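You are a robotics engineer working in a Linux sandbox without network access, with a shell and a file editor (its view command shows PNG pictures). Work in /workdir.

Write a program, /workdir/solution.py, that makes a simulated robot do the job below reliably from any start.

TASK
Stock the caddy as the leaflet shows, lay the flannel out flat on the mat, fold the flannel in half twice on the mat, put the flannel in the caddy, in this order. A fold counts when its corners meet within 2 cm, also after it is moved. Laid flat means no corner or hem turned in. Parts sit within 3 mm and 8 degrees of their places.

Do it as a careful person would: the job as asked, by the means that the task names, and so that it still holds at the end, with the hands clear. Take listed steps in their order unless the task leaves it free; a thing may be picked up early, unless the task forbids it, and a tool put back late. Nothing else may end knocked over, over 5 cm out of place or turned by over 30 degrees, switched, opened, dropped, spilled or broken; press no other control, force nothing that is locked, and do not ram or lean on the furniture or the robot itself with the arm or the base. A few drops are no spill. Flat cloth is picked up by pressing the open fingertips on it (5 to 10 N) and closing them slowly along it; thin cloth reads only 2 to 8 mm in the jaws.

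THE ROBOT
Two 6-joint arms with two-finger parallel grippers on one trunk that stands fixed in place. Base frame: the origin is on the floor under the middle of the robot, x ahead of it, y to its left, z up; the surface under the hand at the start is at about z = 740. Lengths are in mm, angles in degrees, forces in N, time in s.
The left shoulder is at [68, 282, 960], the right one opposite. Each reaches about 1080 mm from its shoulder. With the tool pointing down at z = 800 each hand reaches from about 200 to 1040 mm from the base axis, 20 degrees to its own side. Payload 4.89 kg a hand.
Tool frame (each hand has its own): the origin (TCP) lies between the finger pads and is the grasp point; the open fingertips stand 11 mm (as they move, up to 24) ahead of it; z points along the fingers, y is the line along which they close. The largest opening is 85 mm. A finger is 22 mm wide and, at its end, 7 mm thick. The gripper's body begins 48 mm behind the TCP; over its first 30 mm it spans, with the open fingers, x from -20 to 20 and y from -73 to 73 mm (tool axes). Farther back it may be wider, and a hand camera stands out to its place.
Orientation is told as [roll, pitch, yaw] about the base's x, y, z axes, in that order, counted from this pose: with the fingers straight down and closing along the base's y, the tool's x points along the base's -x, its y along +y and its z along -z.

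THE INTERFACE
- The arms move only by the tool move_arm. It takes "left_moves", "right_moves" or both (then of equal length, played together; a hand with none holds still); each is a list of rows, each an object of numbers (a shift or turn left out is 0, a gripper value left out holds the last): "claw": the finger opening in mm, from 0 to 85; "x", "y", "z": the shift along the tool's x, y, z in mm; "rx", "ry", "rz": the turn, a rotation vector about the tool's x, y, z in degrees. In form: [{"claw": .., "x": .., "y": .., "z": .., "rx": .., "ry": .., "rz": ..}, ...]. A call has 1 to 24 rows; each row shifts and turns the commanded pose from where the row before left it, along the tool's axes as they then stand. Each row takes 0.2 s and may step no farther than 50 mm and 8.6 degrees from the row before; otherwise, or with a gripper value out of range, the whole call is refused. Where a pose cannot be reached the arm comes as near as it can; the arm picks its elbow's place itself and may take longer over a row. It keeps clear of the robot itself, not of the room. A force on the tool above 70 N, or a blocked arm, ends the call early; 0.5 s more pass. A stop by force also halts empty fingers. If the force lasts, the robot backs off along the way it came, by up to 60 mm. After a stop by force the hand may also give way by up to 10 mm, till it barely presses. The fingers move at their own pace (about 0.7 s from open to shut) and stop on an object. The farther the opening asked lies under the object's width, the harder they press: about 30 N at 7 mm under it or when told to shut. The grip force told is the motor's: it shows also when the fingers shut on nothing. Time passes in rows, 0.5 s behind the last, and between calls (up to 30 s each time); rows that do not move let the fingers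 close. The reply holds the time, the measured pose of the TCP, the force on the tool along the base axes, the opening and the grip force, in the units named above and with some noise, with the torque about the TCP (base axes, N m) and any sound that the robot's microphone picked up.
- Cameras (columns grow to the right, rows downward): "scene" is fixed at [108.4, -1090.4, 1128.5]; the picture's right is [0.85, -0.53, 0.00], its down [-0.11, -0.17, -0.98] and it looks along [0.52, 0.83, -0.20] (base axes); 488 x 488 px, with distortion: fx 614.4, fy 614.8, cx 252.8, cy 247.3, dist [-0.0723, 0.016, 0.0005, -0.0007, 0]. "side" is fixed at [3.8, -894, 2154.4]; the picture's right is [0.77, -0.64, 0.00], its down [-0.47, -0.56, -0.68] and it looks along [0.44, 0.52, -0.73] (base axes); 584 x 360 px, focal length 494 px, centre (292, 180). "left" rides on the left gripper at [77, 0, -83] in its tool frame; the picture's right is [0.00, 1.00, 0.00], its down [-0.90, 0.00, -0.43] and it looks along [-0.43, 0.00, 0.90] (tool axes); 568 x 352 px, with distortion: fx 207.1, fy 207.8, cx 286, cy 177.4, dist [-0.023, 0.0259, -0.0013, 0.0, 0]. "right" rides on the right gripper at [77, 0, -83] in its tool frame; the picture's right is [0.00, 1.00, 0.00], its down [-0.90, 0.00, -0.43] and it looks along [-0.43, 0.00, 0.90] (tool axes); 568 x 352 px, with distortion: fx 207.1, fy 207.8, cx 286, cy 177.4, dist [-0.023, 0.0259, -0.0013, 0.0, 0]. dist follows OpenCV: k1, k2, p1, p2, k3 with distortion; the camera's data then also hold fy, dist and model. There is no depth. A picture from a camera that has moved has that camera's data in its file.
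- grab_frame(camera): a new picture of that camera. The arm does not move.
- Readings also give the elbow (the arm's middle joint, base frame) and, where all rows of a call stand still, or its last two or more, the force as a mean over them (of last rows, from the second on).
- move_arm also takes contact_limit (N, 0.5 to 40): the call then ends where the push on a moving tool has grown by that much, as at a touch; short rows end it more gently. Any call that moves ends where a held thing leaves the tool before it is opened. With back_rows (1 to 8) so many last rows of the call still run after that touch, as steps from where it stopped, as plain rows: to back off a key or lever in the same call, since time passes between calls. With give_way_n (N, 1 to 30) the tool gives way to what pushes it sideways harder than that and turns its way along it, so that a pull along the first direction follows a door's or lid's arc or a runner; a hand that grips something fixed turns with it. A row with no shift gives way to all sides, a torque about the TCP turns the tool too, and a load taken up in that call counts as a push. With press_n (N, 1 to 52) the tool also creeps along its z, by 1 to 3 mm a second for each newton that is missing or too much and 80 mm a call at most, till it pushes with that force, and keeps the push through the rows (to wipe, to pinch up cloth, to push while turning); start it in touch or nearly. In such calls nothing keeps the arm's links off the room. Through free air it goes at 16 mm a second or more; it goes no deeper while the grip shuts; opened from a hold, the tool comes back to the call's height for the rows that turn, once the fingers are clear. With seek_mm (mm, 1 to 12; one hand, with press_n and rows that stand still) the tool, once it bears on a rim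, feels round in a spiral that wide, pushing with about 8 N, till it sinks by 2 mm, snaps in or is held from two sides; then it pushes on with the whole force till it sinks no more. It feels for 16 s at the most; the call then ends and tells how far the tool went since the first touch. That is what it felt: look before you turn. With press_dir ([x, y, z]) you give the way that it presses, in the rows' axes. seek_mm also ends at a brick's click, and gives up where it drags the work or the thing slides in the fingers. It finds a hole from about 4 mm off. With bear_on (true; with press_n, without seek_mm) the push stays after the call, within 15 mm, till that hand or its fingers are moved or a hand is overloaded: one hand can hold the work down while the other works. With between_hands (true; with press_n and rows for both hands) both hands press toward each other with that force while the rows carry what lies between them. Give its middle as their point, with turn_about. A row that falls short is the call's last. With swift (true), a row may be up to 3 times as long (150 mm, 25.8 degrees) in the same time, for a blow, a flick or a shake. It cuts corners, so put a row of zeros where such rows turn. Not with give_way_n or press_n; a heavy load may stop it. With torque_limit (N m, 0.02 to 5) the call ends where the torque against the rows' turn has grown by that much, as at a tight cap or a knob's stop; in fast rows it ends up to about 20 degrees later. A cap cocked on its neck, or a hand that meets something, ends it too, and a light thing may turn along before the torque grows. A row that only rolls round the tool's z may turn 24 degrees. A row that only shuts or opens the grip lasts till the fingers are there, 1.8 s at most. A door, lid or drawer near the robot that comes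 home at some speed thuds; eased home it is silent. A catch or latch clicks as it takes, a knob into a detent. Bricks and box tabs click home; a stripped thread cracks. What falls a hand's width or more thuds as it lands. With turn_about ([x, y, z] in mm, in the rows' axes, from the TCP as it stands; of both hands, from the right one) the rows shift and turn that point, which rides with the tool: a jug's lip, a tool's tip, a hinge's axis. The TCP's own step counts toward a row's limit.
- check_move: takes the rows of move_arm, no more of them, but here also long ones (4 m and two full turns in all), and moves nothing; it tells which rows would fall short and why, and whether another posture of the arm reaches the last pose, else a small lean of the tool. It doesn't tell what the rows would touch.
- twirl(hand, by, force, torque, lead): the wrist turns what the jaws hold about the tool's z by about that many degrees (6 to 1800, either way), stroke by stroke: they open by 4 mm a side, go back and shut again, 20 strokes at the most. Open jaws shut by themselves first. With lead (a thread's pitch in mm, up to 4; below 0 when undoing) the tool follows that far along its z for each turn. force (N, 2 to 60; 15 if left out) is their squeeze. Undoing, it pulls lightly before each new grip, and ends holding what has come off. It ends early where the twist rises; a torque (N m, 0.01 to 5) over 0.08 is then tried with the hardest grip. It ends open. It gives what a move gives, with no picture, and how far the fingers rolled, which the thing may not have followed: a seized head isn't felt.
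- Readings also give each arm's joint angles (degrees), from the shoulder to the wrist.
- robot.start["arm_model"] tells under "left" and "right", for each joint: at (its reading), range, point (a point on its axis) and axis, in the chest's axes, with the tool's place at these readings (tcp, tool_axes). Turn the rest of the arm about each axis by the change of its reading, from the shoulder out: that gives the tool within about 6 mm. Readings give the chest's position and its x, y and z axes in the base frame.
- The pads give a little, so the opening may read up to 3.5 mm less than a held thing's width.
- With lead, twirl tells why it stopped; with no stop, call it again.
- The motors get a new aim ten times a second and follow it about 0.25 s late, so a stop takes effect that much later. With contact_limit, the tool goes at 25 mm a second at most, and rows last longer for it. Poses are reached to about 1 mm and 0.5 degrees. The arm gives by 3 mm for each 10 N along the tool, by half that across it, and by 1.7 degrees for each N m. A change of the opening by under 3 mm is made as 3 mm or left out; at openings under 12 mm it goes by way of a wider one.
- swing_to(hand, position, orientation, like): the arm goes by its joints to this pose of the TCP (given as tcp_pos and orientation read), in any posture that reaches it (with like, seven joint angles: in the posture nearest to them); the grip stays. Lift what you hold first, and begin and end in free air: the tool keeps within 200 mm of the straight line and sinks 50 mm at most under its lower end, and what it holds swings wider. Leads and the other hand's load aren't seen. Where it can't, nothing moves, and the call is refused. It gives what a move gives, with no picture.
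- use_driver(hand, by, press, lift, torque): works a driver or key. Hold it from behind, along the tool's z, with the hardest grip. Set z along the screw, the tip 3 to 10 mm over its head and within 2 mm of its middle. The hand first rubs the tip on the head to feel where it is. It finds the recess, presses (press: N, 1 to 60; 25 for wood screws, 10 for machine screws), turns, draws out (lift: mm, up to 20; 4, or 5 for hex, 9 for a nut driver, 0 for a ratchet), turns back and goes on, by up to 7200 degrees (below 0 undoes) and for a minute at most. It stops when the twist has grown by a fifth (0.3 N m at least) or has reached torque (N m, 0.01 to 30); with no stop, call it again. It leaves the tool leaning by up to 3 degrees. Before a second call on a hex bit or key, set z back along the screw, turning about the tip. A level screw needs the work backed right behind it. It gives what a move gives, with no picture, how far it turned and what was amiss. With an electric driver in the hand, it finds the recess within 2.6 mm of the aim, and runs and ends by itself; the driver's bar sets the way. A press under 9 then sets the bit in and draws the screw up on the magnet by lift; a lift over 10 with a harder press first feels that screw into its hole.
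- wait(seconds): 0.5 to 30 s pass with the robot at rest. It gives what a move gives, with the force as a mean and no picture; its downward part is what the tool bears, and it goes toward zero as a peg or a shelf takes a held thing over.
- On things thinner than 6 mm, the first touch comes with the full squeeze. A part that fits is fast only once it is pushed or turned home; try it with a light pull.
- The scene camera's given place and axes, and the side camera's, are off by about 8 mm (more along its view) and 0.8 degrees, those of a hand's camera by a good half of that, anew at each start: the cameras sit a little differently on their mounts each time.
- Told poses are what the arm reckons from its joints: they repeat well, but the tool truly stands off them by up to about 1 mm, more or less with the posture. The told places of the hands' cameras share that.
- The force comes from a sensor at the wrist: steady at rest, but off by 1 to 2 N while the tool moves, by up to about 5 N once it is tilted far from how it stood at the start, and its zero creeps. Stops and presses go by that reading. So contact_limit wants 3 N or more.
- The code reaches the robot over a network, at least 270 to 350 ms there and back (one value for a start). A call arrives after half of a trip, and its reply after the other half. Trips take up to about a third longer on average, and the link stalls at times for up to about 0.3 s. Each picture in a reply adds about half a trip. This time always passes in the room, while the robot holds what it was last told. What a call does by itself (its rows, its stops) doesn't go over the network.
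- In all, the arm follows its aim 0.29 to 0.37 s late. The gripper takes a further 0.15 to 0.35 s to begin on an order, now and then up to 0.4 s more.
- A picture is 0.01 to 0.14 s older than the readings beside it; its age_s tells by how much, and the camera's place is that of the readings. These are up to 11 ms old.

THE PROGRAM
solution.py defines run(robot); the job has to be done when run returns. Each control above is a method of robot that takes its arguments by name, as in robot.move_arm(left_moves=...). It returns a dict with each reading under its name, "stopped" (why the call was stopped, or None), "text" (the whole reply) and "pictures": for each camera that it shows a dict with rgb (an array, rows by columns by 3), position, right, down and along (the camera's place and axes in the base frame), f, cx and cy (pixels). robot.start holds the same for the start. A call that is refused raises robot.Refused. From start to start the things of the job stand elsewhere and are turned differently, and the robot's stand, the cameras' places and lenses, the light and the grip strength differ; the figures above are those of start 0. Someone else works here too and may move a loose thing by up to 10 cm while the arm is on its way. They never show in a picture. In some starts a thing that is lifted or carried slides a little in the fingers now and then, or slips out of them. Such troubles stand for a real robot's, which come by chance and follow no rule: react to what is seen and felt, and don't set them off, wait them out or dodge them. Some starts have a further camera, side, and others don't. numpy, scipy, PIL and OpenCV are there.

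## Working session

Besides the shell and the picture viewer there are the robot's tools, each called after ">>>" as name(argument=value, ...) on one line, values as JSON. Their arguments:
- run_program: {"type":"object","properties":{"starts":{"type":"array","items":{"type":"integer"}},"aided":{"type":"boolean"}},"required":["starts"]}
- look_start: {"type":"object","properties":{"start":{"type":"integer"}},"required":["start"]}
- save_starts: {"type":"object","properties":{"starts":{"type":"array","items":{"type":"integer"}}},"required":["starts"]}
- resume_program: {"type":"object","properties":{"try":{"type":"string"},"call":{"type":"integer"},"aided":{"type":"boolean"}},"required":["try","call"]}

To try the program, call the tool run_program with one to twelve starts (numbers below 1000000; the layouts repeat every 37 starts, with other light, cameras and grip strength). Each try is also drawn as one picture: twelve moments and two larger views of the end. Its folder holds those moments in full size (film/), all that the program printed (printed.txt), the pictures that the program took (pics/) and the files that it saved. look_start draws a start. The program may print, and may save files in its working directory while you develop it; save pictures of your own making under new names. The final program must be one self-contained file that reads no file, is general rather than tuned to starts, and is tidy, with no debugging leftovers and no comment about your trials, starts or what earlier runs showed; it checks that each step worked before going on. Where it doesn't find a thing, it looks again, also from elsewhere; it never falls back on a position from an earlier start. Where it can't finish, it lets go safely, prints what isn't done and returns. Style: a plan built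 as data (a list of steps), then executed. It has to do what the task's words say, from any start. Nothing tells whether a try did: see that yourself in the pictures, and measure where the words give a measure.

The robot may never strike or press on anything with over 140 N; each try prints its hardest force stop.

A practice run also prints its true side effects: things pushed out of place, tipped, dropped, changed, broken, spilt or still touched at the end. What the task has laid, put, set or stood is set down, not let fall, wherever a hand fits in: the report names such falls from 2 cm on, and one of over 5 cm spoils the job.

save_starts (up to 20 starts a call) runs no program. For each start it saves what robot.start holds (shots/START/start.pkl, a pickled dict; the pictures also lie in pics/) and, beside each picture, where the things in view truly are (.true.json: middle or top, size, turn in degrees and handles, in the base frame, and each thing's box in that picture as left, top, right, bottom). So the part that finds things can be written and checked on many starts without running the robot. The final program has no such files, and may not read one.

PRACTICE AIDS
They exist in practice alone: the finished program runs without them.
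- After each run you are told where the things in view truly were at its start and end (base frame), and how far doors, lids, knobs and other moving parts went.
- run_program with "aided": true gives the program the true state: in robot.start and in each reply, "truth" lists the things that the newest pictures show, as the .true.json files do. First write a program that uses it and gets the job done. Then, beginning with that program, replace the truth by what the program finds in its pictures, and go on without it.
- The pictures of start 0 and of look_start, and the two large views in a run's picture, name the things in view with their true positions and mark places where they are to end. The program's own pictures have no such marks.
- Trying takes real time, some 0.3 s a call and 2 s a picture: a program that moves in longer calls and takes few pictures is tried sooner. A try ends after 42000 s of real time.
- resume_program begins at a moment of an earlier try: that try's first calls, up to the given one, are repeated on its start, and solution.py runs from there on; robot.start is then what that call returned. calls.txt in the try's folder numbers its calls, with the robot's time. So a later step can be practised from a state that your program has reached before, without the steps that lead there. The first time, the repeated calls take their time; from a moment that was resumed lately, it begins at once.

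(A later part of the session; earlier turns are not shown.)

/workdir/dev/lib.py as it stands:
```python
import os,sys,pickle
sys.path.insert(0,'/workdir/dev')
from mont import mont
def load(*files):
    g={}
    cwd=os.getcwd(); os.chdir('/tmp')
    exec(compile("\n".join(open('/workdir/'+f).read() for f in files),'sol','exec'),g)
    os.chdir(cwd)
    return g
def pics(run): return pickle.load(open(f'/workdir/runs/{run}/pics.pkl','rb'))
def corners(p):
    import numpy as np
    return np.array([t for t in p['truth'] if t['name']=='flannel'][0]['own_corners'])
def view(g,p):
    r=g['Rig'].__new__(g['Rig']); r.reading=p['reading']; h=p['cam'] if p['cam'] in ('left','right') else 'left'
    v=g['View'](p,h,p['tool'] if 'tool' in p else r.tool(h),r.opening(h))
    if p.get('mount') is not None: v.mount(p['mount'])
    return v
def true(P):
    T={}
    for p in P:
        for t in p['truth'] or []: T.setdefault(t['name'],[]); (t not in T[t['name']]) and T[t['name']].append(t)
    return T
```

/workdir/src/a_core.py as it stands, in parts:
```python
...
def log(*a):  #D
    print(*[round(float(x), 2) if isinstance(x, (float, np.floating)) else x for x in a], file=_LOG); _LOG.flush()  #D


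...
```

>>> run_program(starts=[0,1,3,5,6,8,9,13,14,15,18,24], aided=true)

```text
start 0: the program ran to its end; ended at 312 s after 158 calls; force stops 0; side effects: none; picture: runs/019_start0/film.png
truly, at the start (base frame, mm): red compound stick middle [948.0, -148.0, 771.0], turned -65.0 degrees; green compound stick middle [664.0, -268.0, 771.0], turned -72.0 degrees; white compound stick middle [961.0, -320.0, 771.0], turned -30.0 degrees; felt drum middle [656.0, -342.0, 754.0], turned 177.0 degrees; felt drum middle [773.0, -389.0, 754.0], turned -153.0 degrees; polish pot middle [752.0, -249.0, 764.0], turned 49.0 degrees; flannel middle [728.0, 316.0, 763.0], its own corners [[791.0, 393.0, 751.0], [718.0, 330.0, 743.0], [642.0, 215.0, 743.0], [773.0, 291.0, 744.0]], 18% lying open; mat top [783.0, 305.0, 742.0], turned -90.0 degrees; caddy top [731.0, -40.0, 746.0], turned -90.0 degrees; polishing caddy middle [763.0, -40.0, 764.0], turned -90.0 degrees
truly, at the end (base frame, mm): red compound stick middle [948.0, -148.0, 771.0], turned -65.0 degrees; green compound stick middle [664.0, -268.0, 771.0], turned -72.0 degrees; white compound stick middle [961.0, -320.0, 771.0], turned -30.0 degrees; felt drum middle [656.0, -342.0, 754.0], turned 177.0 degrees; felt drum middle [773.0, -389.0, 754.0], turned -153.0 degrees; polish pot middle [752.0, -249.0, 764.0], turned 49.0 degrees; flannel middle [771.0, 268.0, 749.0], its own corners [[921.0, 410.0, 760.0], [632.0, 373.0, 743.0], [619.0, 115.0, 750.0], [915.0, 130.0, 743.0]], 75% lying open; mat top [783.0, 305.0, 742.0], turned -90.0 degrees; caddy top [731.0, -40.0, 746.0], turned -90.0 degrees; polishing caddy middle [763.0, -40.0, 764.0], turned -90.0 degrees

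start 1: the program ran to its end; ended at 399 s after 182 calls; force stops 0; side effects: none; picture: runs/019_start1/film.png
truly, at the start (base frame, mm): red compound stick middle [997.0, -211.0, 771.0], turned 40.0 degrees; green compound stick middle [843.0, -218.0, 771.0], turned 55.0 degrees; white compound stick middle [751.0, -326.0, 771.0], turned 105.0 degrees; felt drum middle [999.0, -302.0, 754.0], turned 20.0 degrees; felt drum middle [736.0, -191.0, 754.0], turned 3.0 degrees; polish pot middle [859.0, -400.0, 764.0], turned 156.0 degrees; flannel middle [847.0, 331.0, 765.0], its own corners [[851.0, 435.0, 763.0], [825.0, 343.0, 743.0], [818.0, 210.0, 743.0], [904.0, 341.0, 743.0]], 18% lying open; mat top [833.0, 305.0, 742.0], turned -90.0 degrees; caddy top [781.0, -40.0, 746.0], turned -90.0 degrees
truly, at the end (base frame, mm): red compound stick middle [997.0, -211.0, 771.0], turned 40.0 degrees; green compound stick middle [843.0, -218.0, 771.0], turned 55.0 degrees; white compound stick middle [751.0, -326.0, 771.0], turned 105.0 degrees; felt drum middle [999.0, -302.0, 754.0], turned 20.0 degrees; felt drum middle [736.0, -191.0, 754.0], turned 3.0 degrees; polish pot middle [859.0, -400.0, 764.0], turned 156.0 degrees; flannel middle [789.0, 264.0, 747.0], its own corners [[938.0, 121.0, 743.0], [902.0, 396.0, 743.0], [806.0, 371.0, 754.0], [666.0, 115.0, 753.0]], 68% lying open; mat top [833.0, 305.0, 742.0], turned -90.0 degrees; caddy top [781.0, -40.0, 746.0], turned -90.0 degrees; polishing caddy middle [813.0, -40.0, 764.0], turned -90.0 degrees

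start 3: the program ran to its end; ended at 363 s after 182 calls; force stops 0; side effects: none; picture: runs/019_start3/film.png
truly, at the start (base frame, mm): red compound stick middle [770.0, -435.0, 771.0], turned 160.0 degrees; green compound stick middle [851.0, -343.0, 771.0], turned 53.0 degrees; white compound stick middle [952.0, -244.0, 771.0], turned 60.0 degrees; felt drum middle [963.0, -360.0, 754.0], turned 2.0 degrees; felt drum middle [755.0, -335.0, 754.0], turned 123.0 degrees; polish pot middle [648.0, -392.0, 764.0], turned 54.0 degrees; flannel middle [764.0, 173.0, 764.0], its own corners [[806.0, 266.0, 753.0], [748.0, 191.0, 743.0], [727.0, 62.0, 743.0], [804.0, 160.0, 743.0]], 18% lying open; mat top [783.0, 205.0, 742.0], turned -90.0 degrees; caddy top [731.0, -140.0, 746.0], turned -90.0 degrees; polishing caddy middle [763.0, -140.0, 764.0], turned -90.0 degrees
truly, at the end (base frame, mm): red compound stick middle [770.0, -435.0, 771.0], turned 160.0 degrees; green compound stick middle [851.0, -343.0, 771.0], turned 53.0 degrees; white compound stick middle [952.0, -244.0, 771.0], turned 60.0 degrees; felt drum middle [963.0, -360.0, 754.0], turned 2.0 degrees; felt drum middle [755.0, -335.0, 754.0], turned 123.0 degrees; polish pot middle [648.0, -392.0, 764.0], turned 54.0 degrees; flannel middle [782.0, 118.0, 751.0], its own corners [[594.0, 24.0, 744.0], [859.0, 40.0, 743.0], [938.0, 237.0, 748.0], [871.0, 22.0, 750.0]], 40% lying open; mat top [783.0, 205.0, 742.0], turned -90.0 degrees; caddy top [731.0, -140.0, 746.0], turned -90.0 degrees; polishing caddy middle [763.0, -140.0, 764.0], turned -90.0 degrees

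start 5: the program ran to its end; ended at 294 s after 143 calls; force stops 0; side effects: none; picture: runs/019_start5/film.png
truly, at the start (base frame, mm): red compound stick middle [929.0, -338.0, 771.0], turned -156.0 degrees; green compound stick middle [868.0, -216.0, 771.0], turned -56.0 degrees; white compound stick middle [985.0, -230.0, 771.0], turned -13.0 degrees; felt drum middle [805.0, -299.0, 754.0], turned -82.0 degrees; felt drum middle [948.0, -98.0, 754.0], turned -110.0 degrees; polish pot middle [752.0, -233.0, 764.0], turned -27.0 degrees; flannel middle [751.0, 295.0, 764.0], its own corners [[819.0, 372.0, 752.0], [745.0, 318.0, 743.0], [708.0, 209.0, 743.0], [783.0, 252.0, 743.0]], 16% lying open; caddy top [731.0, -40.0, 746.0], turned -90.0 degrees; polishing caddy middle [763.0, -40.0, 764.0], turned -90.0 degrees
truly, at the end (base frame, mm): red compound stick middle [929.0, -338.0, 771.0], turned -156.0 degrees; green compound stick middle [868.0, -216.0, 771.0], turned -56.0 degrees; white compound stick middle [985.0, -230.0, 771.0], turned -13.0 degrees; felt drum middle [805.0, -299.0, 754.0], turned -82.0 degrees; felt drum middle [948.0, -98.0, 754.0], turned -110.0 degrees; polish pot middle [752.0, -233.0, 764.0], turned -27.0 degrees; flannel middle [703.0, 215.0, 761.0], its own corners [[697.0, 121.0, 743.0], [753.0, 224.0, 743.0], [718.0, 263.0, 743.0], [668.0, 285.0, 743.0]], 19% lying open; mat top [783.0, 305.0, 742.0], turned -90.0 degrees; caddy top [731.0, -40.0, 746.0], turned -90.0 degrees; polishing caddy middle [763.0, -40.0, 764.0], turned -90.0 degrees

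start 6: the program ran to its end; ended at 283 s after 138 calls; force stops 0; side effects: none; picture: runs/019_start6/film.png
truly, at the start (base frame, mm): red compound stick middle [867.0, -217.0, 771.0], turned -71.0 degrees; green compound stick middle [675.0, -168.0, 771.0], turned -54.0 degrees; white compound stick middle [928.0, -167.0, 771.0], turned 116.0 degrees; felt drum middle [931.0, -240.0, 754.0], turned 169.0 degrees; felt drum middle [990.0, -59.0, 754.0], turned 0.0 degrees; polish pot middle [747.0, -213.0, 764.0], turned 51.0 degrees; flannel middle [797.0, 307.0, 764.0], its own corners [[807.0, 415.0, 753.0], [780.0, 316.0, 743.0], [777.0, 184.0, 743.0], [844.0, 325.0, 744.0]], 18% lying open; mat top [783.0, 355.0, 742.0], turned -90.0 degrees; caddy top [731.0, 10.0, 746.0], turned -90.0 degrees
truly, at the end (base frame, mm): red compound stick middle [867.0, -217.0, 771.0], turned -71.0 degrees; green compound stick middle [675.0, -168.0, 771.0], turned -54.0 degrees; white compound stick middle [928.0, -167.0, 771.0], turned 116.0 degrees; felt drum middle [931.0, -240.0, 754.0], turned 169.0 degrees; felt drum middle [990.0, -59.0, 754.0], turned 0.0 degrees; polish pot middle [747.0, -213.0, 764.0], turned 51.0 degrees; flannel middle [716.0, 333.0, 749.0], its own corners [[603.0, 170.0, 744.0], [869.0, 191.0, 750.0], [783.0, 450.0, 743.0], [658.0, 455.0, 743.0]], 66% lying open; mat top [783.0, 355.0, 742.0], turned -90.0 degrees; caddy top [731.0, 10.0, 746.0], turned -90.0 degrees; polishing caddy middle [763.0, 10.0, 764.0], turned -90.0 degrees

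start 8: the program ran to its end; ended at 294 s after 138 calls; force stops 1, the hardest at 79 N; side effects: none; picture: runs/019_start8/film.png
truly, at the start (base frame, mm): red compound stick middle [827.0, -92.0, 771.0], turned -80.0 degrees; green compound stick middle [737.0, -181.0, 771.0], turned -111.0 degrees; white compound stick middle [885.0, -123.0, 771.0], turned 94.0 degrees; felt drum middle [794.0, -160.0, 754.0], turned 139.0 degrees; felt drum middle [881.0, -254.0, 754.0], turned 50.0 degrees; polish pot middle [786.0, -233.0, 764.0], turned -90.0 degrees; flannel middle [879.0, 391.0, 764.0], its own corners [[884.0, 495.0, 754.0], [864.0, 398.0, 743.0], [881.0, 261.0, 743.0], [936.0, 411.0, 743.0]], 18% lying open; mat top [833.0, 405.0, 742.0], turned -90.0 degrees; caddy top [781.0, 60.0, 746.0], turned -90.0 degrees; polishing caddy middle [813.0, 60.0, 764.0], turned -90.0 degrees
truly, at the end (base frame, mm): red compound stick middle [827.0, -92.0, 771.0], turned -80.0 degrees; green compound stick middle [737.0, -181.0, 771.0], turned -111.0 degrees; white compound stick middle [885.0, -123.0, 771.0], turned 94.0 degrees; felt drum middle [794.0, -160.0, 754.0], turned 139.0 degrees; felt drum middle [881.0, -254.0, 754.0], turned 50.0 degrees; polish pot middle [786.0, -233.0, 764.0], turned -90.0 degrees; flannel middle [807.0, 335.0, 756.0], its own corners [[735.0, 269.0, 743.0], [794.0, 461.0, 743.0], [886.0, 271.0, 750.0], [884.0, 339.0, 754.0]], 27% lying open; mat top [833.0, 405.0, 742.0], turned -90.0 degrees; caddy top [781.0, 60.0, 746.0], turned -90.0 degrees; polishing caddy middle [813.0, 60.0, 764.0], turned -90.0 degrees

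start 9: the program ran to its end; ended at 254 s after 120 calls; force stops 0; side effects: none; picture: runs/019_start9/film.png
truly, at the start (base frame, mm): red compound stick middle [921.0, -438.0, 771.0], turned -146.0 degrees; green compound stick middle [688.0, -306.0, 771.0], turned 128.0 degrees; white compound stick middle [955.0, -204.0, 771.0], turned 38.0 degrees; felt drum middle [917.0, -354.0, 754.0], turned 142.0 degrees; felt drum middle [679.0, -389.0, 754.0], turned 121.0 degrees; polish pot middle [836.0, -314.0, 764.0], turned 171.0 degrees; flannel middle [820.0, 276.0, 765.0], its own corners [[840.0, 364.0, 758.0], [801.0, 284.0, 743.0], [810.0, 167.0, 743.0], [872.0, 275.0, 750.0]], 16% lying open; mat top [783.0, 205.0, 742.0], turned -90.0 degrees; caddy top [731.0, -140.0, 746.0], turned -90.0 degrees
truly, at the end (base frame, mm): red compound stick middle [921.0, -438.0, 771.0], turned -146.0 degrees; green compound stick middle [688.0, -306.0, 771.0], turned 128.0 degrees; white compound stick middle [955.0, -204.0, 771.0], turned 38.0 degrees; felt drum middle [917.0, -354.0, 754.0], turned 142.0 degrees; felt drum middle [679.0, -389.0, 754.0], turned 121.0 degrees; polish pot middle [836.0, -314.0, 764.0], turned 171.0 degrees; flannel middle [758.0, 191.0, 754.0], its own corners [[735.0, 364.0, 743.0], [895.0, 226.0, 754.0], [819.0, 69.0, 755.0], [640.0, 120.0, 748.0]], 43% lying open; mat top [783.0, 205.0, 742.0], turned -90.0 degrees; caddy top [731.0, -140.0, 746.0], turned -90.0 degrees; polishing caddy middle [763.0, -140.0, 764.0], turned -90.0 degrees

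start 13: the program ran to its end; ended at 303 s after 142 calls; force stops 0; side effects: none; picture: runs/019_start13/film.png
truly, at the start (base frame, mm): red compound stick middle [728.0, -344.0, 771.0], turned 120.0 degrees; green compound stick middle [821.0, -240.0, 771.0], turned -169.0 degrees; white compound stick middle [813.0, -306.0, 771.0], turned -45.0 degrees; felt drum middle [750.0, -292.0, 754.0], turned -152.0 degrees; felt drum middle [724.0, -241.0, 754.0], turned 147.0 degrees; polish pot middle [895.0, -310.0, 764.0], turned 167.0 degrees; flannel middle [843.0, 294.0, 766.0], its own corners [[904.0, 370.0, 755.0], [834.0, 307.0, 743.0], [782.0, 199.0, 743.0], [887.0, 265.0, 743.0]], 17% lying open; mat top [833.0, 255.0, 742.0], turned -90.0 degrees; caddy top [781.0, -90.0, 746.0], turned -90.0 degrees; polishing caddy middle [813.0, -90.0, 764.0], turned -90.0 degrees
truly, at the end (base frame, mm): red compound stick middle [728.0, -344.0, 771.0], turned 120.0 degrees; green compound stick middle [821.0, -240.0, 771.0], turned -169.0 degrees; white compound stick middle [813.0, -306.0, 771.0], turned -45.0 degrees; felt drum middle [750.0, -292.0, 754.0], turned -152.0 degrees; felt drum middle [724.0, -241.0, 754.0], turned 147.0 degrees; polish pot middle [895.0, -310.0, 764.0], turned 167.0 degrees; flannel middle [788.0, 178.0, 747.0], its own corners [[667.0, 52.0, 743.0], [955.0, 66.0, 749.0], [904.0, 363.0, 743.0], [730.0, 210.0, 751.0]], 72% lying open; mat top [833.0, 255.0, 742.0], turned -90.0 degrees; caddy top [781.0, -90.0, 746.0], turned -90.0 degrees; polishing caddy middle [813.0, -90.0, 764.0], turned -90.0 degrees

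start 14: the program ran to its end; ended at 325 s after 157 calls; force stops 1, the hardest at 70 N; side effects: none; picture: runs/019_start14/film.png
truly, at the start (base frame, mm): red compound stick middle [765.0, -190.0, 771.0], turned 119.0 degrees; green compound stick middle [936.0, -215.0, 771.0], turned 173.0 degrees; white compound stick middle [850.0, -142.0, 771.0], turned -179.0 degrees; felt drum middle [709.0, -111.0, 754.0], turned -52.0 degrees; felt drum middle [964.0, 49.0, 754.0], turned -66.0 degrees; polish pot middle [636.0, -166.0, 764.0], turned -57.0 degrees; flannel middle [760.0, 459.0, 763.0], its own corners [[814.0, 535.0, 763.0], [750.0, 480.0, 743.0], [666.0, 360.0, 743.0], [806.0, 437.0, 743.0]], 19% lying open; mat top [783.0, 405.0, 742.0], turned -90.0 degrees; caddy top [731.0, 60.0, 746.0], turned -90.0 degrees; polishing caddy middle [763.0, 60.0, 764.0], turned -90.0 degrees
truly, at the end (base frame, mm): red compound stick middle [765.0, -190.0, 771.0], turned 119.0 degrees; green compound stick middle [936.0, -215.0, 771.0], turned 173.0 degrees; white compound stick middle [850.0, -142.0, 771.0], turned -179.0 degrees; felt drum middle [709.0, -111.0, 754.0], turned -52.0 degrees; felt drum middle [964.0, 49.0, 754.0], turned -66.0 degrees; polish pot middle [636.0, -166.0, 764.0], turned -57.0 degrees; flannel middle [736.0, 364.0, 749.0], its own corners [[825.0, 525.0, 743.0], [650.0, 405.0, 748.0], [613.0, 217.0, 750.0], [832.0, 263.0, 757.0]], 68% lying open; mat top [783.0, 405.0, 742.0], turned -90.0 degrees; caddy top [731.0, 60.0, 746.0], turned -90.0 degrees; polishing caddy middle [763.0, 60.0, 764.0], turned -90.0 degrees

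start 15: the program ran to its end; ended at 331 s after 154 calls; force stops 0; side effects: none; picture: runs/019_start15/film.png
truly, at the start (base frame, mm): red compound stick middle [814.0, -165.0, 771.0], turned 153.0 degrees; green compound stick middle [1021.0, -131.0, 771.0], turned -4.0 degrees; white compound stick middle [1009.0, -59.0, 771.0], turned 36.0 degrees; felt drum middle [827.0, -92.0, 754.0], turned -61.0 degrees; felt drum middle [858.0, -247.0, 754.0], turned 47.0 degrees; polish pot middle [734.0, -122.0, 764.0], turned 22.0 degrees; flannel middle [831.0, 416.0, 765.0], its own corners [[840.0, 521.0, 755.0], [807.0, 426.0, 743.0], [813.0, 313.0, 743.0], [891.0, 420.0, 746.0]], 17% lying open; mat top [833.0, 405.0, 742.0], turned -90.0 degrees; caddy top [781.0, 60.0, 746.0], turned -90.0 degrees; polishing caddy middle [813.0, 60.0, 764.0], turned -90.0 degrees
truly, at the end (base frame, mm): red compound stick middle [814.0, -165.0, 771.0], turned 153.0 degrees; green compound stick middle [1021.0, -131.0, 771.0], turned -4.0 degrees; white compound stick middle [1009.0, -59.0, 771.0], turned 36.0 degrees; felt drum middle [827.0, -92.0, 754.0], turned -61.0 degrees; felt drum middle [858.0, -247.0, 754.0], turned 47.0 degrees; polish pot middle [734.0, -122.0, 764.0], turned 22.0 degrees; flannel middle [782.0, 368.0, 751.0], its own corners [[679.0, 440.0, 755.0], [933.0, 510.0, 750.0], [917.0, 214.0, 750.0], [660.0, 226.0, 754.0]], 73% lying open; mat top [833.0, 405.0, 742.0], turned -90.0 degrees; caddy top [781.0, 60.0, 746.0], turned -90.0 degrees; polishing caddy middle [813.0, 60.0, 764.0], turned -90.0 degrees

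start 18: the program ran to its end; ended at 261 s after 139 calls; force stops 0; side effects: none; picture: runs/019_start18/film.png
truly, at the start (base frame, mm): red compound stick middle [763.0, -241.0, 771.0], turned -103.0 degrees; green compound stick middle [708.0, -303.0, 771.0], turned 13.0 degrees; white compound stick middle [628.0, -296.0, 771.0], turned -71.0 degrees; felt drum middle [993.0, -384.0, 754.0], turned 86.0 degrees; felt drum middle [848.0, -303.0, 754.0], turned -101.0 degrees; polish pot middle [972.0, -188.0, 764.0], turned 96.0 degrees; flannel middle [813.0, 308.0, 763.0], its own corners [[884.0, 381.0, 751.0], [803.0, 327.0, 743.0], [726.0, 231.0, 743.0], [853.0, 276.0, 743.0]], 18% lying open; mat top [783.0, 255.0, 742.0], turned -90.0 degrees; caddy top [731.0, -90.0, 746.0], turned -90.0 degrees; polishing caddy middle [763.0, -90.0, 764.0], turned -90.0 degrees
truly, at the end (base frame, mm): red compound stick middle [763.0, -241.0, 771.0], turned -103.0 degrees; green compound stick middle [708.0, -303.0, 771.0], turned 13.0 degrees; white compound stick middle [628.0, -296.0, 771.0], turned -71.0 degrees; felt drum middle [993.0, -384.0, 754.0], turned 86.0 degrees; felt drum middle [848.0, -303.0, 754.0], turned -101.0 degrees; polish pot middle [972.0, -188.0, 764.0], turned 96.0 degrees; flannel middle [761.0, 218.0, 747.0], its own corners [[612.0, 69.0, 747.0], [624.0, 358.0, 752.0], [881.0, 316.0, 743.0], [906.0, 67.0, 743.0]], 84% lying open; mat top [783.0, 255.0, 742.0], turned -90.0 degrees; caddy top [731.0, -90.0, 746.0], turned -90.0 degrees; polishing caddy middle [763.0, -90.0, 764.0], turned -90.0 degrees

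start 24: the program ran to its end; ended at 354 s after 167 calls; force stops 1, the hardest at 70 N; side effects: none; picture: runs/019_start24/film.png
truly, at the start (base frame, mm): red compound stick middle [857.0, -243.0, 771.0], turned 178.0 degrees; green compound stick middle [985.0, -216.0, 771.0], turned -163.0 degrees; white compound stick middle [995.0, -71.0, 771.0], turned 4.0 degrees; felt drum middle [766.0, -332.0, 754.0], turned -168.0 degrees; felt drum middle [796.0, -154.0, 754.0], turned -103.0 degrees; polish pot middle [683.0, -181.0, 764.0], turned 125.0 degrees; flannel middle [881.0, 305.0, 766.0], its own corners [[908.0, 401.0, 755.0], [866.0, 321.0, 743.0], [844.0, 182.0, 743.0], [934.0, 304.0, 743.0]], 18% lying open; mat top [833.0, 355.0, 742.0], turned -90.0 degrees; caddy top [781.0, 10.0, 746.0], turned -90.0 degrees; polishing caddy middle [813.0, 10.0, 764.0], turned -90.0 degrees
truly, at the end (base frame, mm): red compound stick middle [857.0, -243.0, 771.0], turned 178.0 degrees; green compound stick middle [985.0, -216.0, 771.0], turned -163.0 degrees; white compound stick middle [995.0, -71.0, 771.0], turned 4.0 degrees; felt drum middle [766.0, -332.0, 754.0], turned -168.0 degrees; felt drum middle [796.0, -154.0, 754.0], turned -103.0 degrees; polish pot middle [683.0, -181.0, 764.0], turned 125.0 degrees; flannel middle [825.0, 262.0, 754.0], its own corners [[895.0, 173.0, 745.0], [662.0, 174.0, 744.0], [889.0, 197.0, 744.0], [918.0, 371.0, 763.0]], 34% lying open; mat top [833.0, 355.0, 742.0], turned -90.0 degrees; caddy top [781.0, 10.0, 746.0], turned -90.0 degrees; polishing caddy middle [813.0, 10.0, 764.0], turned -90.0 degrees
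```

```bash
cd /workdir; cat > dev/lc.sh <<'E'
#!/bin/bash
# compact cloth log
awk '/^OVERVIEW/{ov=1;next} /^   pic/{ if(ov){printf "\nov%s:%s",$2,$NF; ov=0}; next} /^   t /{ if($0 ~ /press_n.: 5/){n=split($0,a," "); printf " %s",a[n-1]} if ($0 ~ /force|block|left the/) printf " [[%s]]",substr($0,1,120); next} /^PINCH/{printf " P%s",substr($2,1,1)} /^TAIL/{printf " tail%d",$NF} /^SPAN/{printf " span%d",$2} /^STRETCH/{printf " st%d",$2} /^LAY/{printf " lay%d",$2} /^SLIDE/{printf " sl%d",$2} /^(MISHAP|LOST|SHORT|GOALS|FOLDED|STOW)/{printf " %s",$0}' runs/$1/log.txt | sed 's/np.float64//g; s/  */ /g' | cut -c1-${2:-230}; echo
E
for s in 0 1 3 5 6 8 9 13 14 15 18 24; do echo -n "== $s"; dev/lc.sh 019_start$s; done
```

```text
== 0
ov14:0.18 Pl o2.9 tail294 Pl o2.5 tail381 Pr o3.2 st419 lay90
ov27:0.38 Pl o2.5 span247 st261 lay0
ov33:0.78 sl-86
ov34:0.45 SHORT None MISHAP spread:1475 < lay_again:1452 < take_hem:1318 < take:1303 < go:1272
ov35:0.45 Pl o2.9 tail415 Pr o1.4 st424 lay90
ov44:0.38 Pl o6.5 span251 st271 lay0
ov50:0.75 MISHAP run:1547 < spread:1470

== 1
ov14:0.18 Pl o5.6 tail285 Pl o8.4 tail284 Pl o8.1 tail406 Pr o2.8 st413 lay90
ov31:0.33 Pl o2.5 span195 st203 lay0
ov37:0.63 sl-90
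ov38:0.39 SHORT None MISHAP spread:1475 < lay_again:1452 < take_hem:1318 < take:1303 < go:1272 SHORT None MISHAP spread:1467 < overview:1287 < go:1272
ov39:0.39 Pl o2.8 tail281 Pl o6.8 tail351 Pr o2.5 st360 lay90
ov52:0.36 Pl o5.6 span218 st244 lay0
ov58:0.68 MISHAP run:1547 < spread:1470

== 3
ov14:0.18 Pl o2.4 tail323 Pl o2.4 tail384 Pr o2.0 st417 lay90
ov27:0.33 Pl o2.4 span237 st263 lay0
ov33:0.84 sl0 Pr o2.8 Pl o3.2 st264 lay0
ov41:0.88 sl-85
ov42:0.49 [[ t 245.5 w 5 n 11 stopped in row 9 (left hand): the arm was blocked (arm near the other arm); the commanded pose is n]] SHORT stopped in row 9 (left hand): the arm was blocked (arm near the other arm); the commanded po
ov43:0.49 Pl o2.0 tail402 Pr o5.2 st417 lay90
ov52:0.28 Pl o3.6 span211 st237 lay0
ov58:0.4 MISHAP run:1547 < spread:1470

== 5
ov14:0.16 Pl o10.4 tail286 Pl o2.2 tail403 Pr o3.3 st423 lay90
ov27:0.33 Pl o2.2 span199 st201 lay0
ov33:0.69 sl-84
ov34:0.49 SHORT None MISHAP spread:1475 < lay_again:1452 < take_hem:1318 < take:1303 < go:1272
ov35:0.49 Pl o9.6 tail325 Pr o3.7 st333 lay90
ov44:0.36 Pl o6.7 span112 SHORT None MISHAP spread:1473 < open_up:1424 < lay:1381 < follow:1360 < carry:1276 < go:1272
ov47:0.19 MISHAP run:1547 < spread:1470

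== 6
ov14:0.18 Pl o2.8 tail279 Pl o9.2 tail327 Pr o2.3 st328 lay90
ov27:0.51 Pl o2.8 span239 st265 lay0
ov33:0.77 sl-2 Pr o2.3 Pl o2.3 st256 lay0
ov41:0.72 sl3 Pr o2.3 Pl o6.4 st274 lay90
ov49:0.66 MISHAP run:1547 < spread:1470

== 8
ov14:0.18 Pl o2.3 tail300 Pl o6.9 tail393 Pr o2.3 st405 lay90
ov27:0.37 Pl o2.3 span237 st257 lay0
ov33:0.74 sl0 Pr o2.3 Pl o2.1 st265 lay0
ov41:0.67 sl-102
ov42:0.37 Pr o3.9 Pl o3.7 [[ t 278.7 w 20 n 12 stopped in row 2 (left hand): the arm was blocked (arm near the other arm); the commanded pose is ]] SHORT stopped in row 2 (left hand): the arm was blocked (arm near the other arm); 
ov47:0.27 MISHAP run:1547 < spread:1470

== 9
ov14:0.16 Pl o2.9 tail289 Pl o5.2 tail316 Pl o3.1 tail343 Pr o5.2 st375 lay90
ov31:0.46 Pl o3.1 span250 st276 lay0
ov37:0.87 sl-87
ov38:0.43 SHORT None MISHAP spread:1475 < lay_again:1452 < take_hem:1318 < take:1303 < go:1272
ov39:0.43 MISHAP run:1547 < spread:1470

== 13
ov14:0.17 Pl o8.5 tail283 Pl o3.7 tail396 Pr o2.3 st412 lay90
ov27:0.43 Pl o6.4 span185 st181 lay0 SHORT None MISHAP spread:1473 < open_up:1424 < lay:1385 < follow:1360 < carry:1276 < go:1272
ov31:0.5 Pl o2.8 tail369 Pr o8.1 st363 lay90
ov40:0.48 Pl o3.9 span232 st270 lay0
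ov46:0.72 MISHAP run:1547 < spread:1470

== 14
ov14:0.19 Pl o3.7 tail336 Pr o1.9 st361 lay90
ov23:0.38 Pl o9.6 span199 st207 lay0
ov29:0.7 sl-86
ov30:0.38 Pr o3.3 Pl o3.3 SHORT None MISHAP spread:1475 < lay_again:1453 < lay:1381 < follow:1360 < carry:1276 < go:1272 [[ t 191.7 w 83 n 18 stopped in row 18 (right hand): the force on the tool passed its limit at 70 N (the read
ov35:0.35 Pl o3.0 tail366 Pr o3.0 st404 lay90
ov44:0.36 Pl o5.2 span206 st214 lay0
ov50:0.68 MISHAP run:1547 < spread:1470

== 15
ov14:0.17 Pl o2.8 tail252 Pl o3.6 tail359 Pr o4.0 st367 lay90
ov27:0.47 Pl o3.2 span249 st275 lay0
ov33:0.8 sl1 Pr o4.8 Pl o2.4 st261 lay0
ov41:0.71 sl-97
ov42:0.46 Pr o2.4 Pl o2.4 st233 lay0
ov50:0.73 MISHAP run:1547 < spread:1470

== 18
ov14:0.18 Pl o4.8 tail276 Pl o6.4 tail385 Pr o2.8 st380 lay90
ov27:0.37 Pl o8.0 span242 st280 lay0
ov33:0.79 sl0 Pr o2.4 Pl o2.4 st280 lay0
ov41:0.81 sl0 Pr o2.4 Pl o2.4 st273 lay0
ov49:0.84 MISHAP run:1547 < spread:1470

== 24
ov14:0.18 Pl o6.4 tail248 Pl o9.0 tail328 Pr o8.3 st353 lay90
ov27:0.38 Pl o2.9 span206 st226 lay0
ov33:0.61 sl-95
ov34:0.35 Pr o7.0 Pl o49.9 LOST MISHAP spread:1475 < lay_again:1452 < take_hem:1318 < take:1313 < carry:1279 [[ t 226.9 w 57 n 19 stopped in row 17 (right hand): the force on the tool passed its limit at 70 N (the readings are f]]
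ov39:0.36 Pl o6.4 tail397 Pr o2.6 st405 lay90
ov48:0.41 Pl o6.4 span208 st210 lay0
ov54:0.34 MISHAP run:1547 < spread:1470
```

```bash
cd /workdir/dev; python3 ovs.py 7 240 0.55 019_start0 019_start1 019_start3 019_start5 019_start6 019_start8
```

```text
(no output)
```

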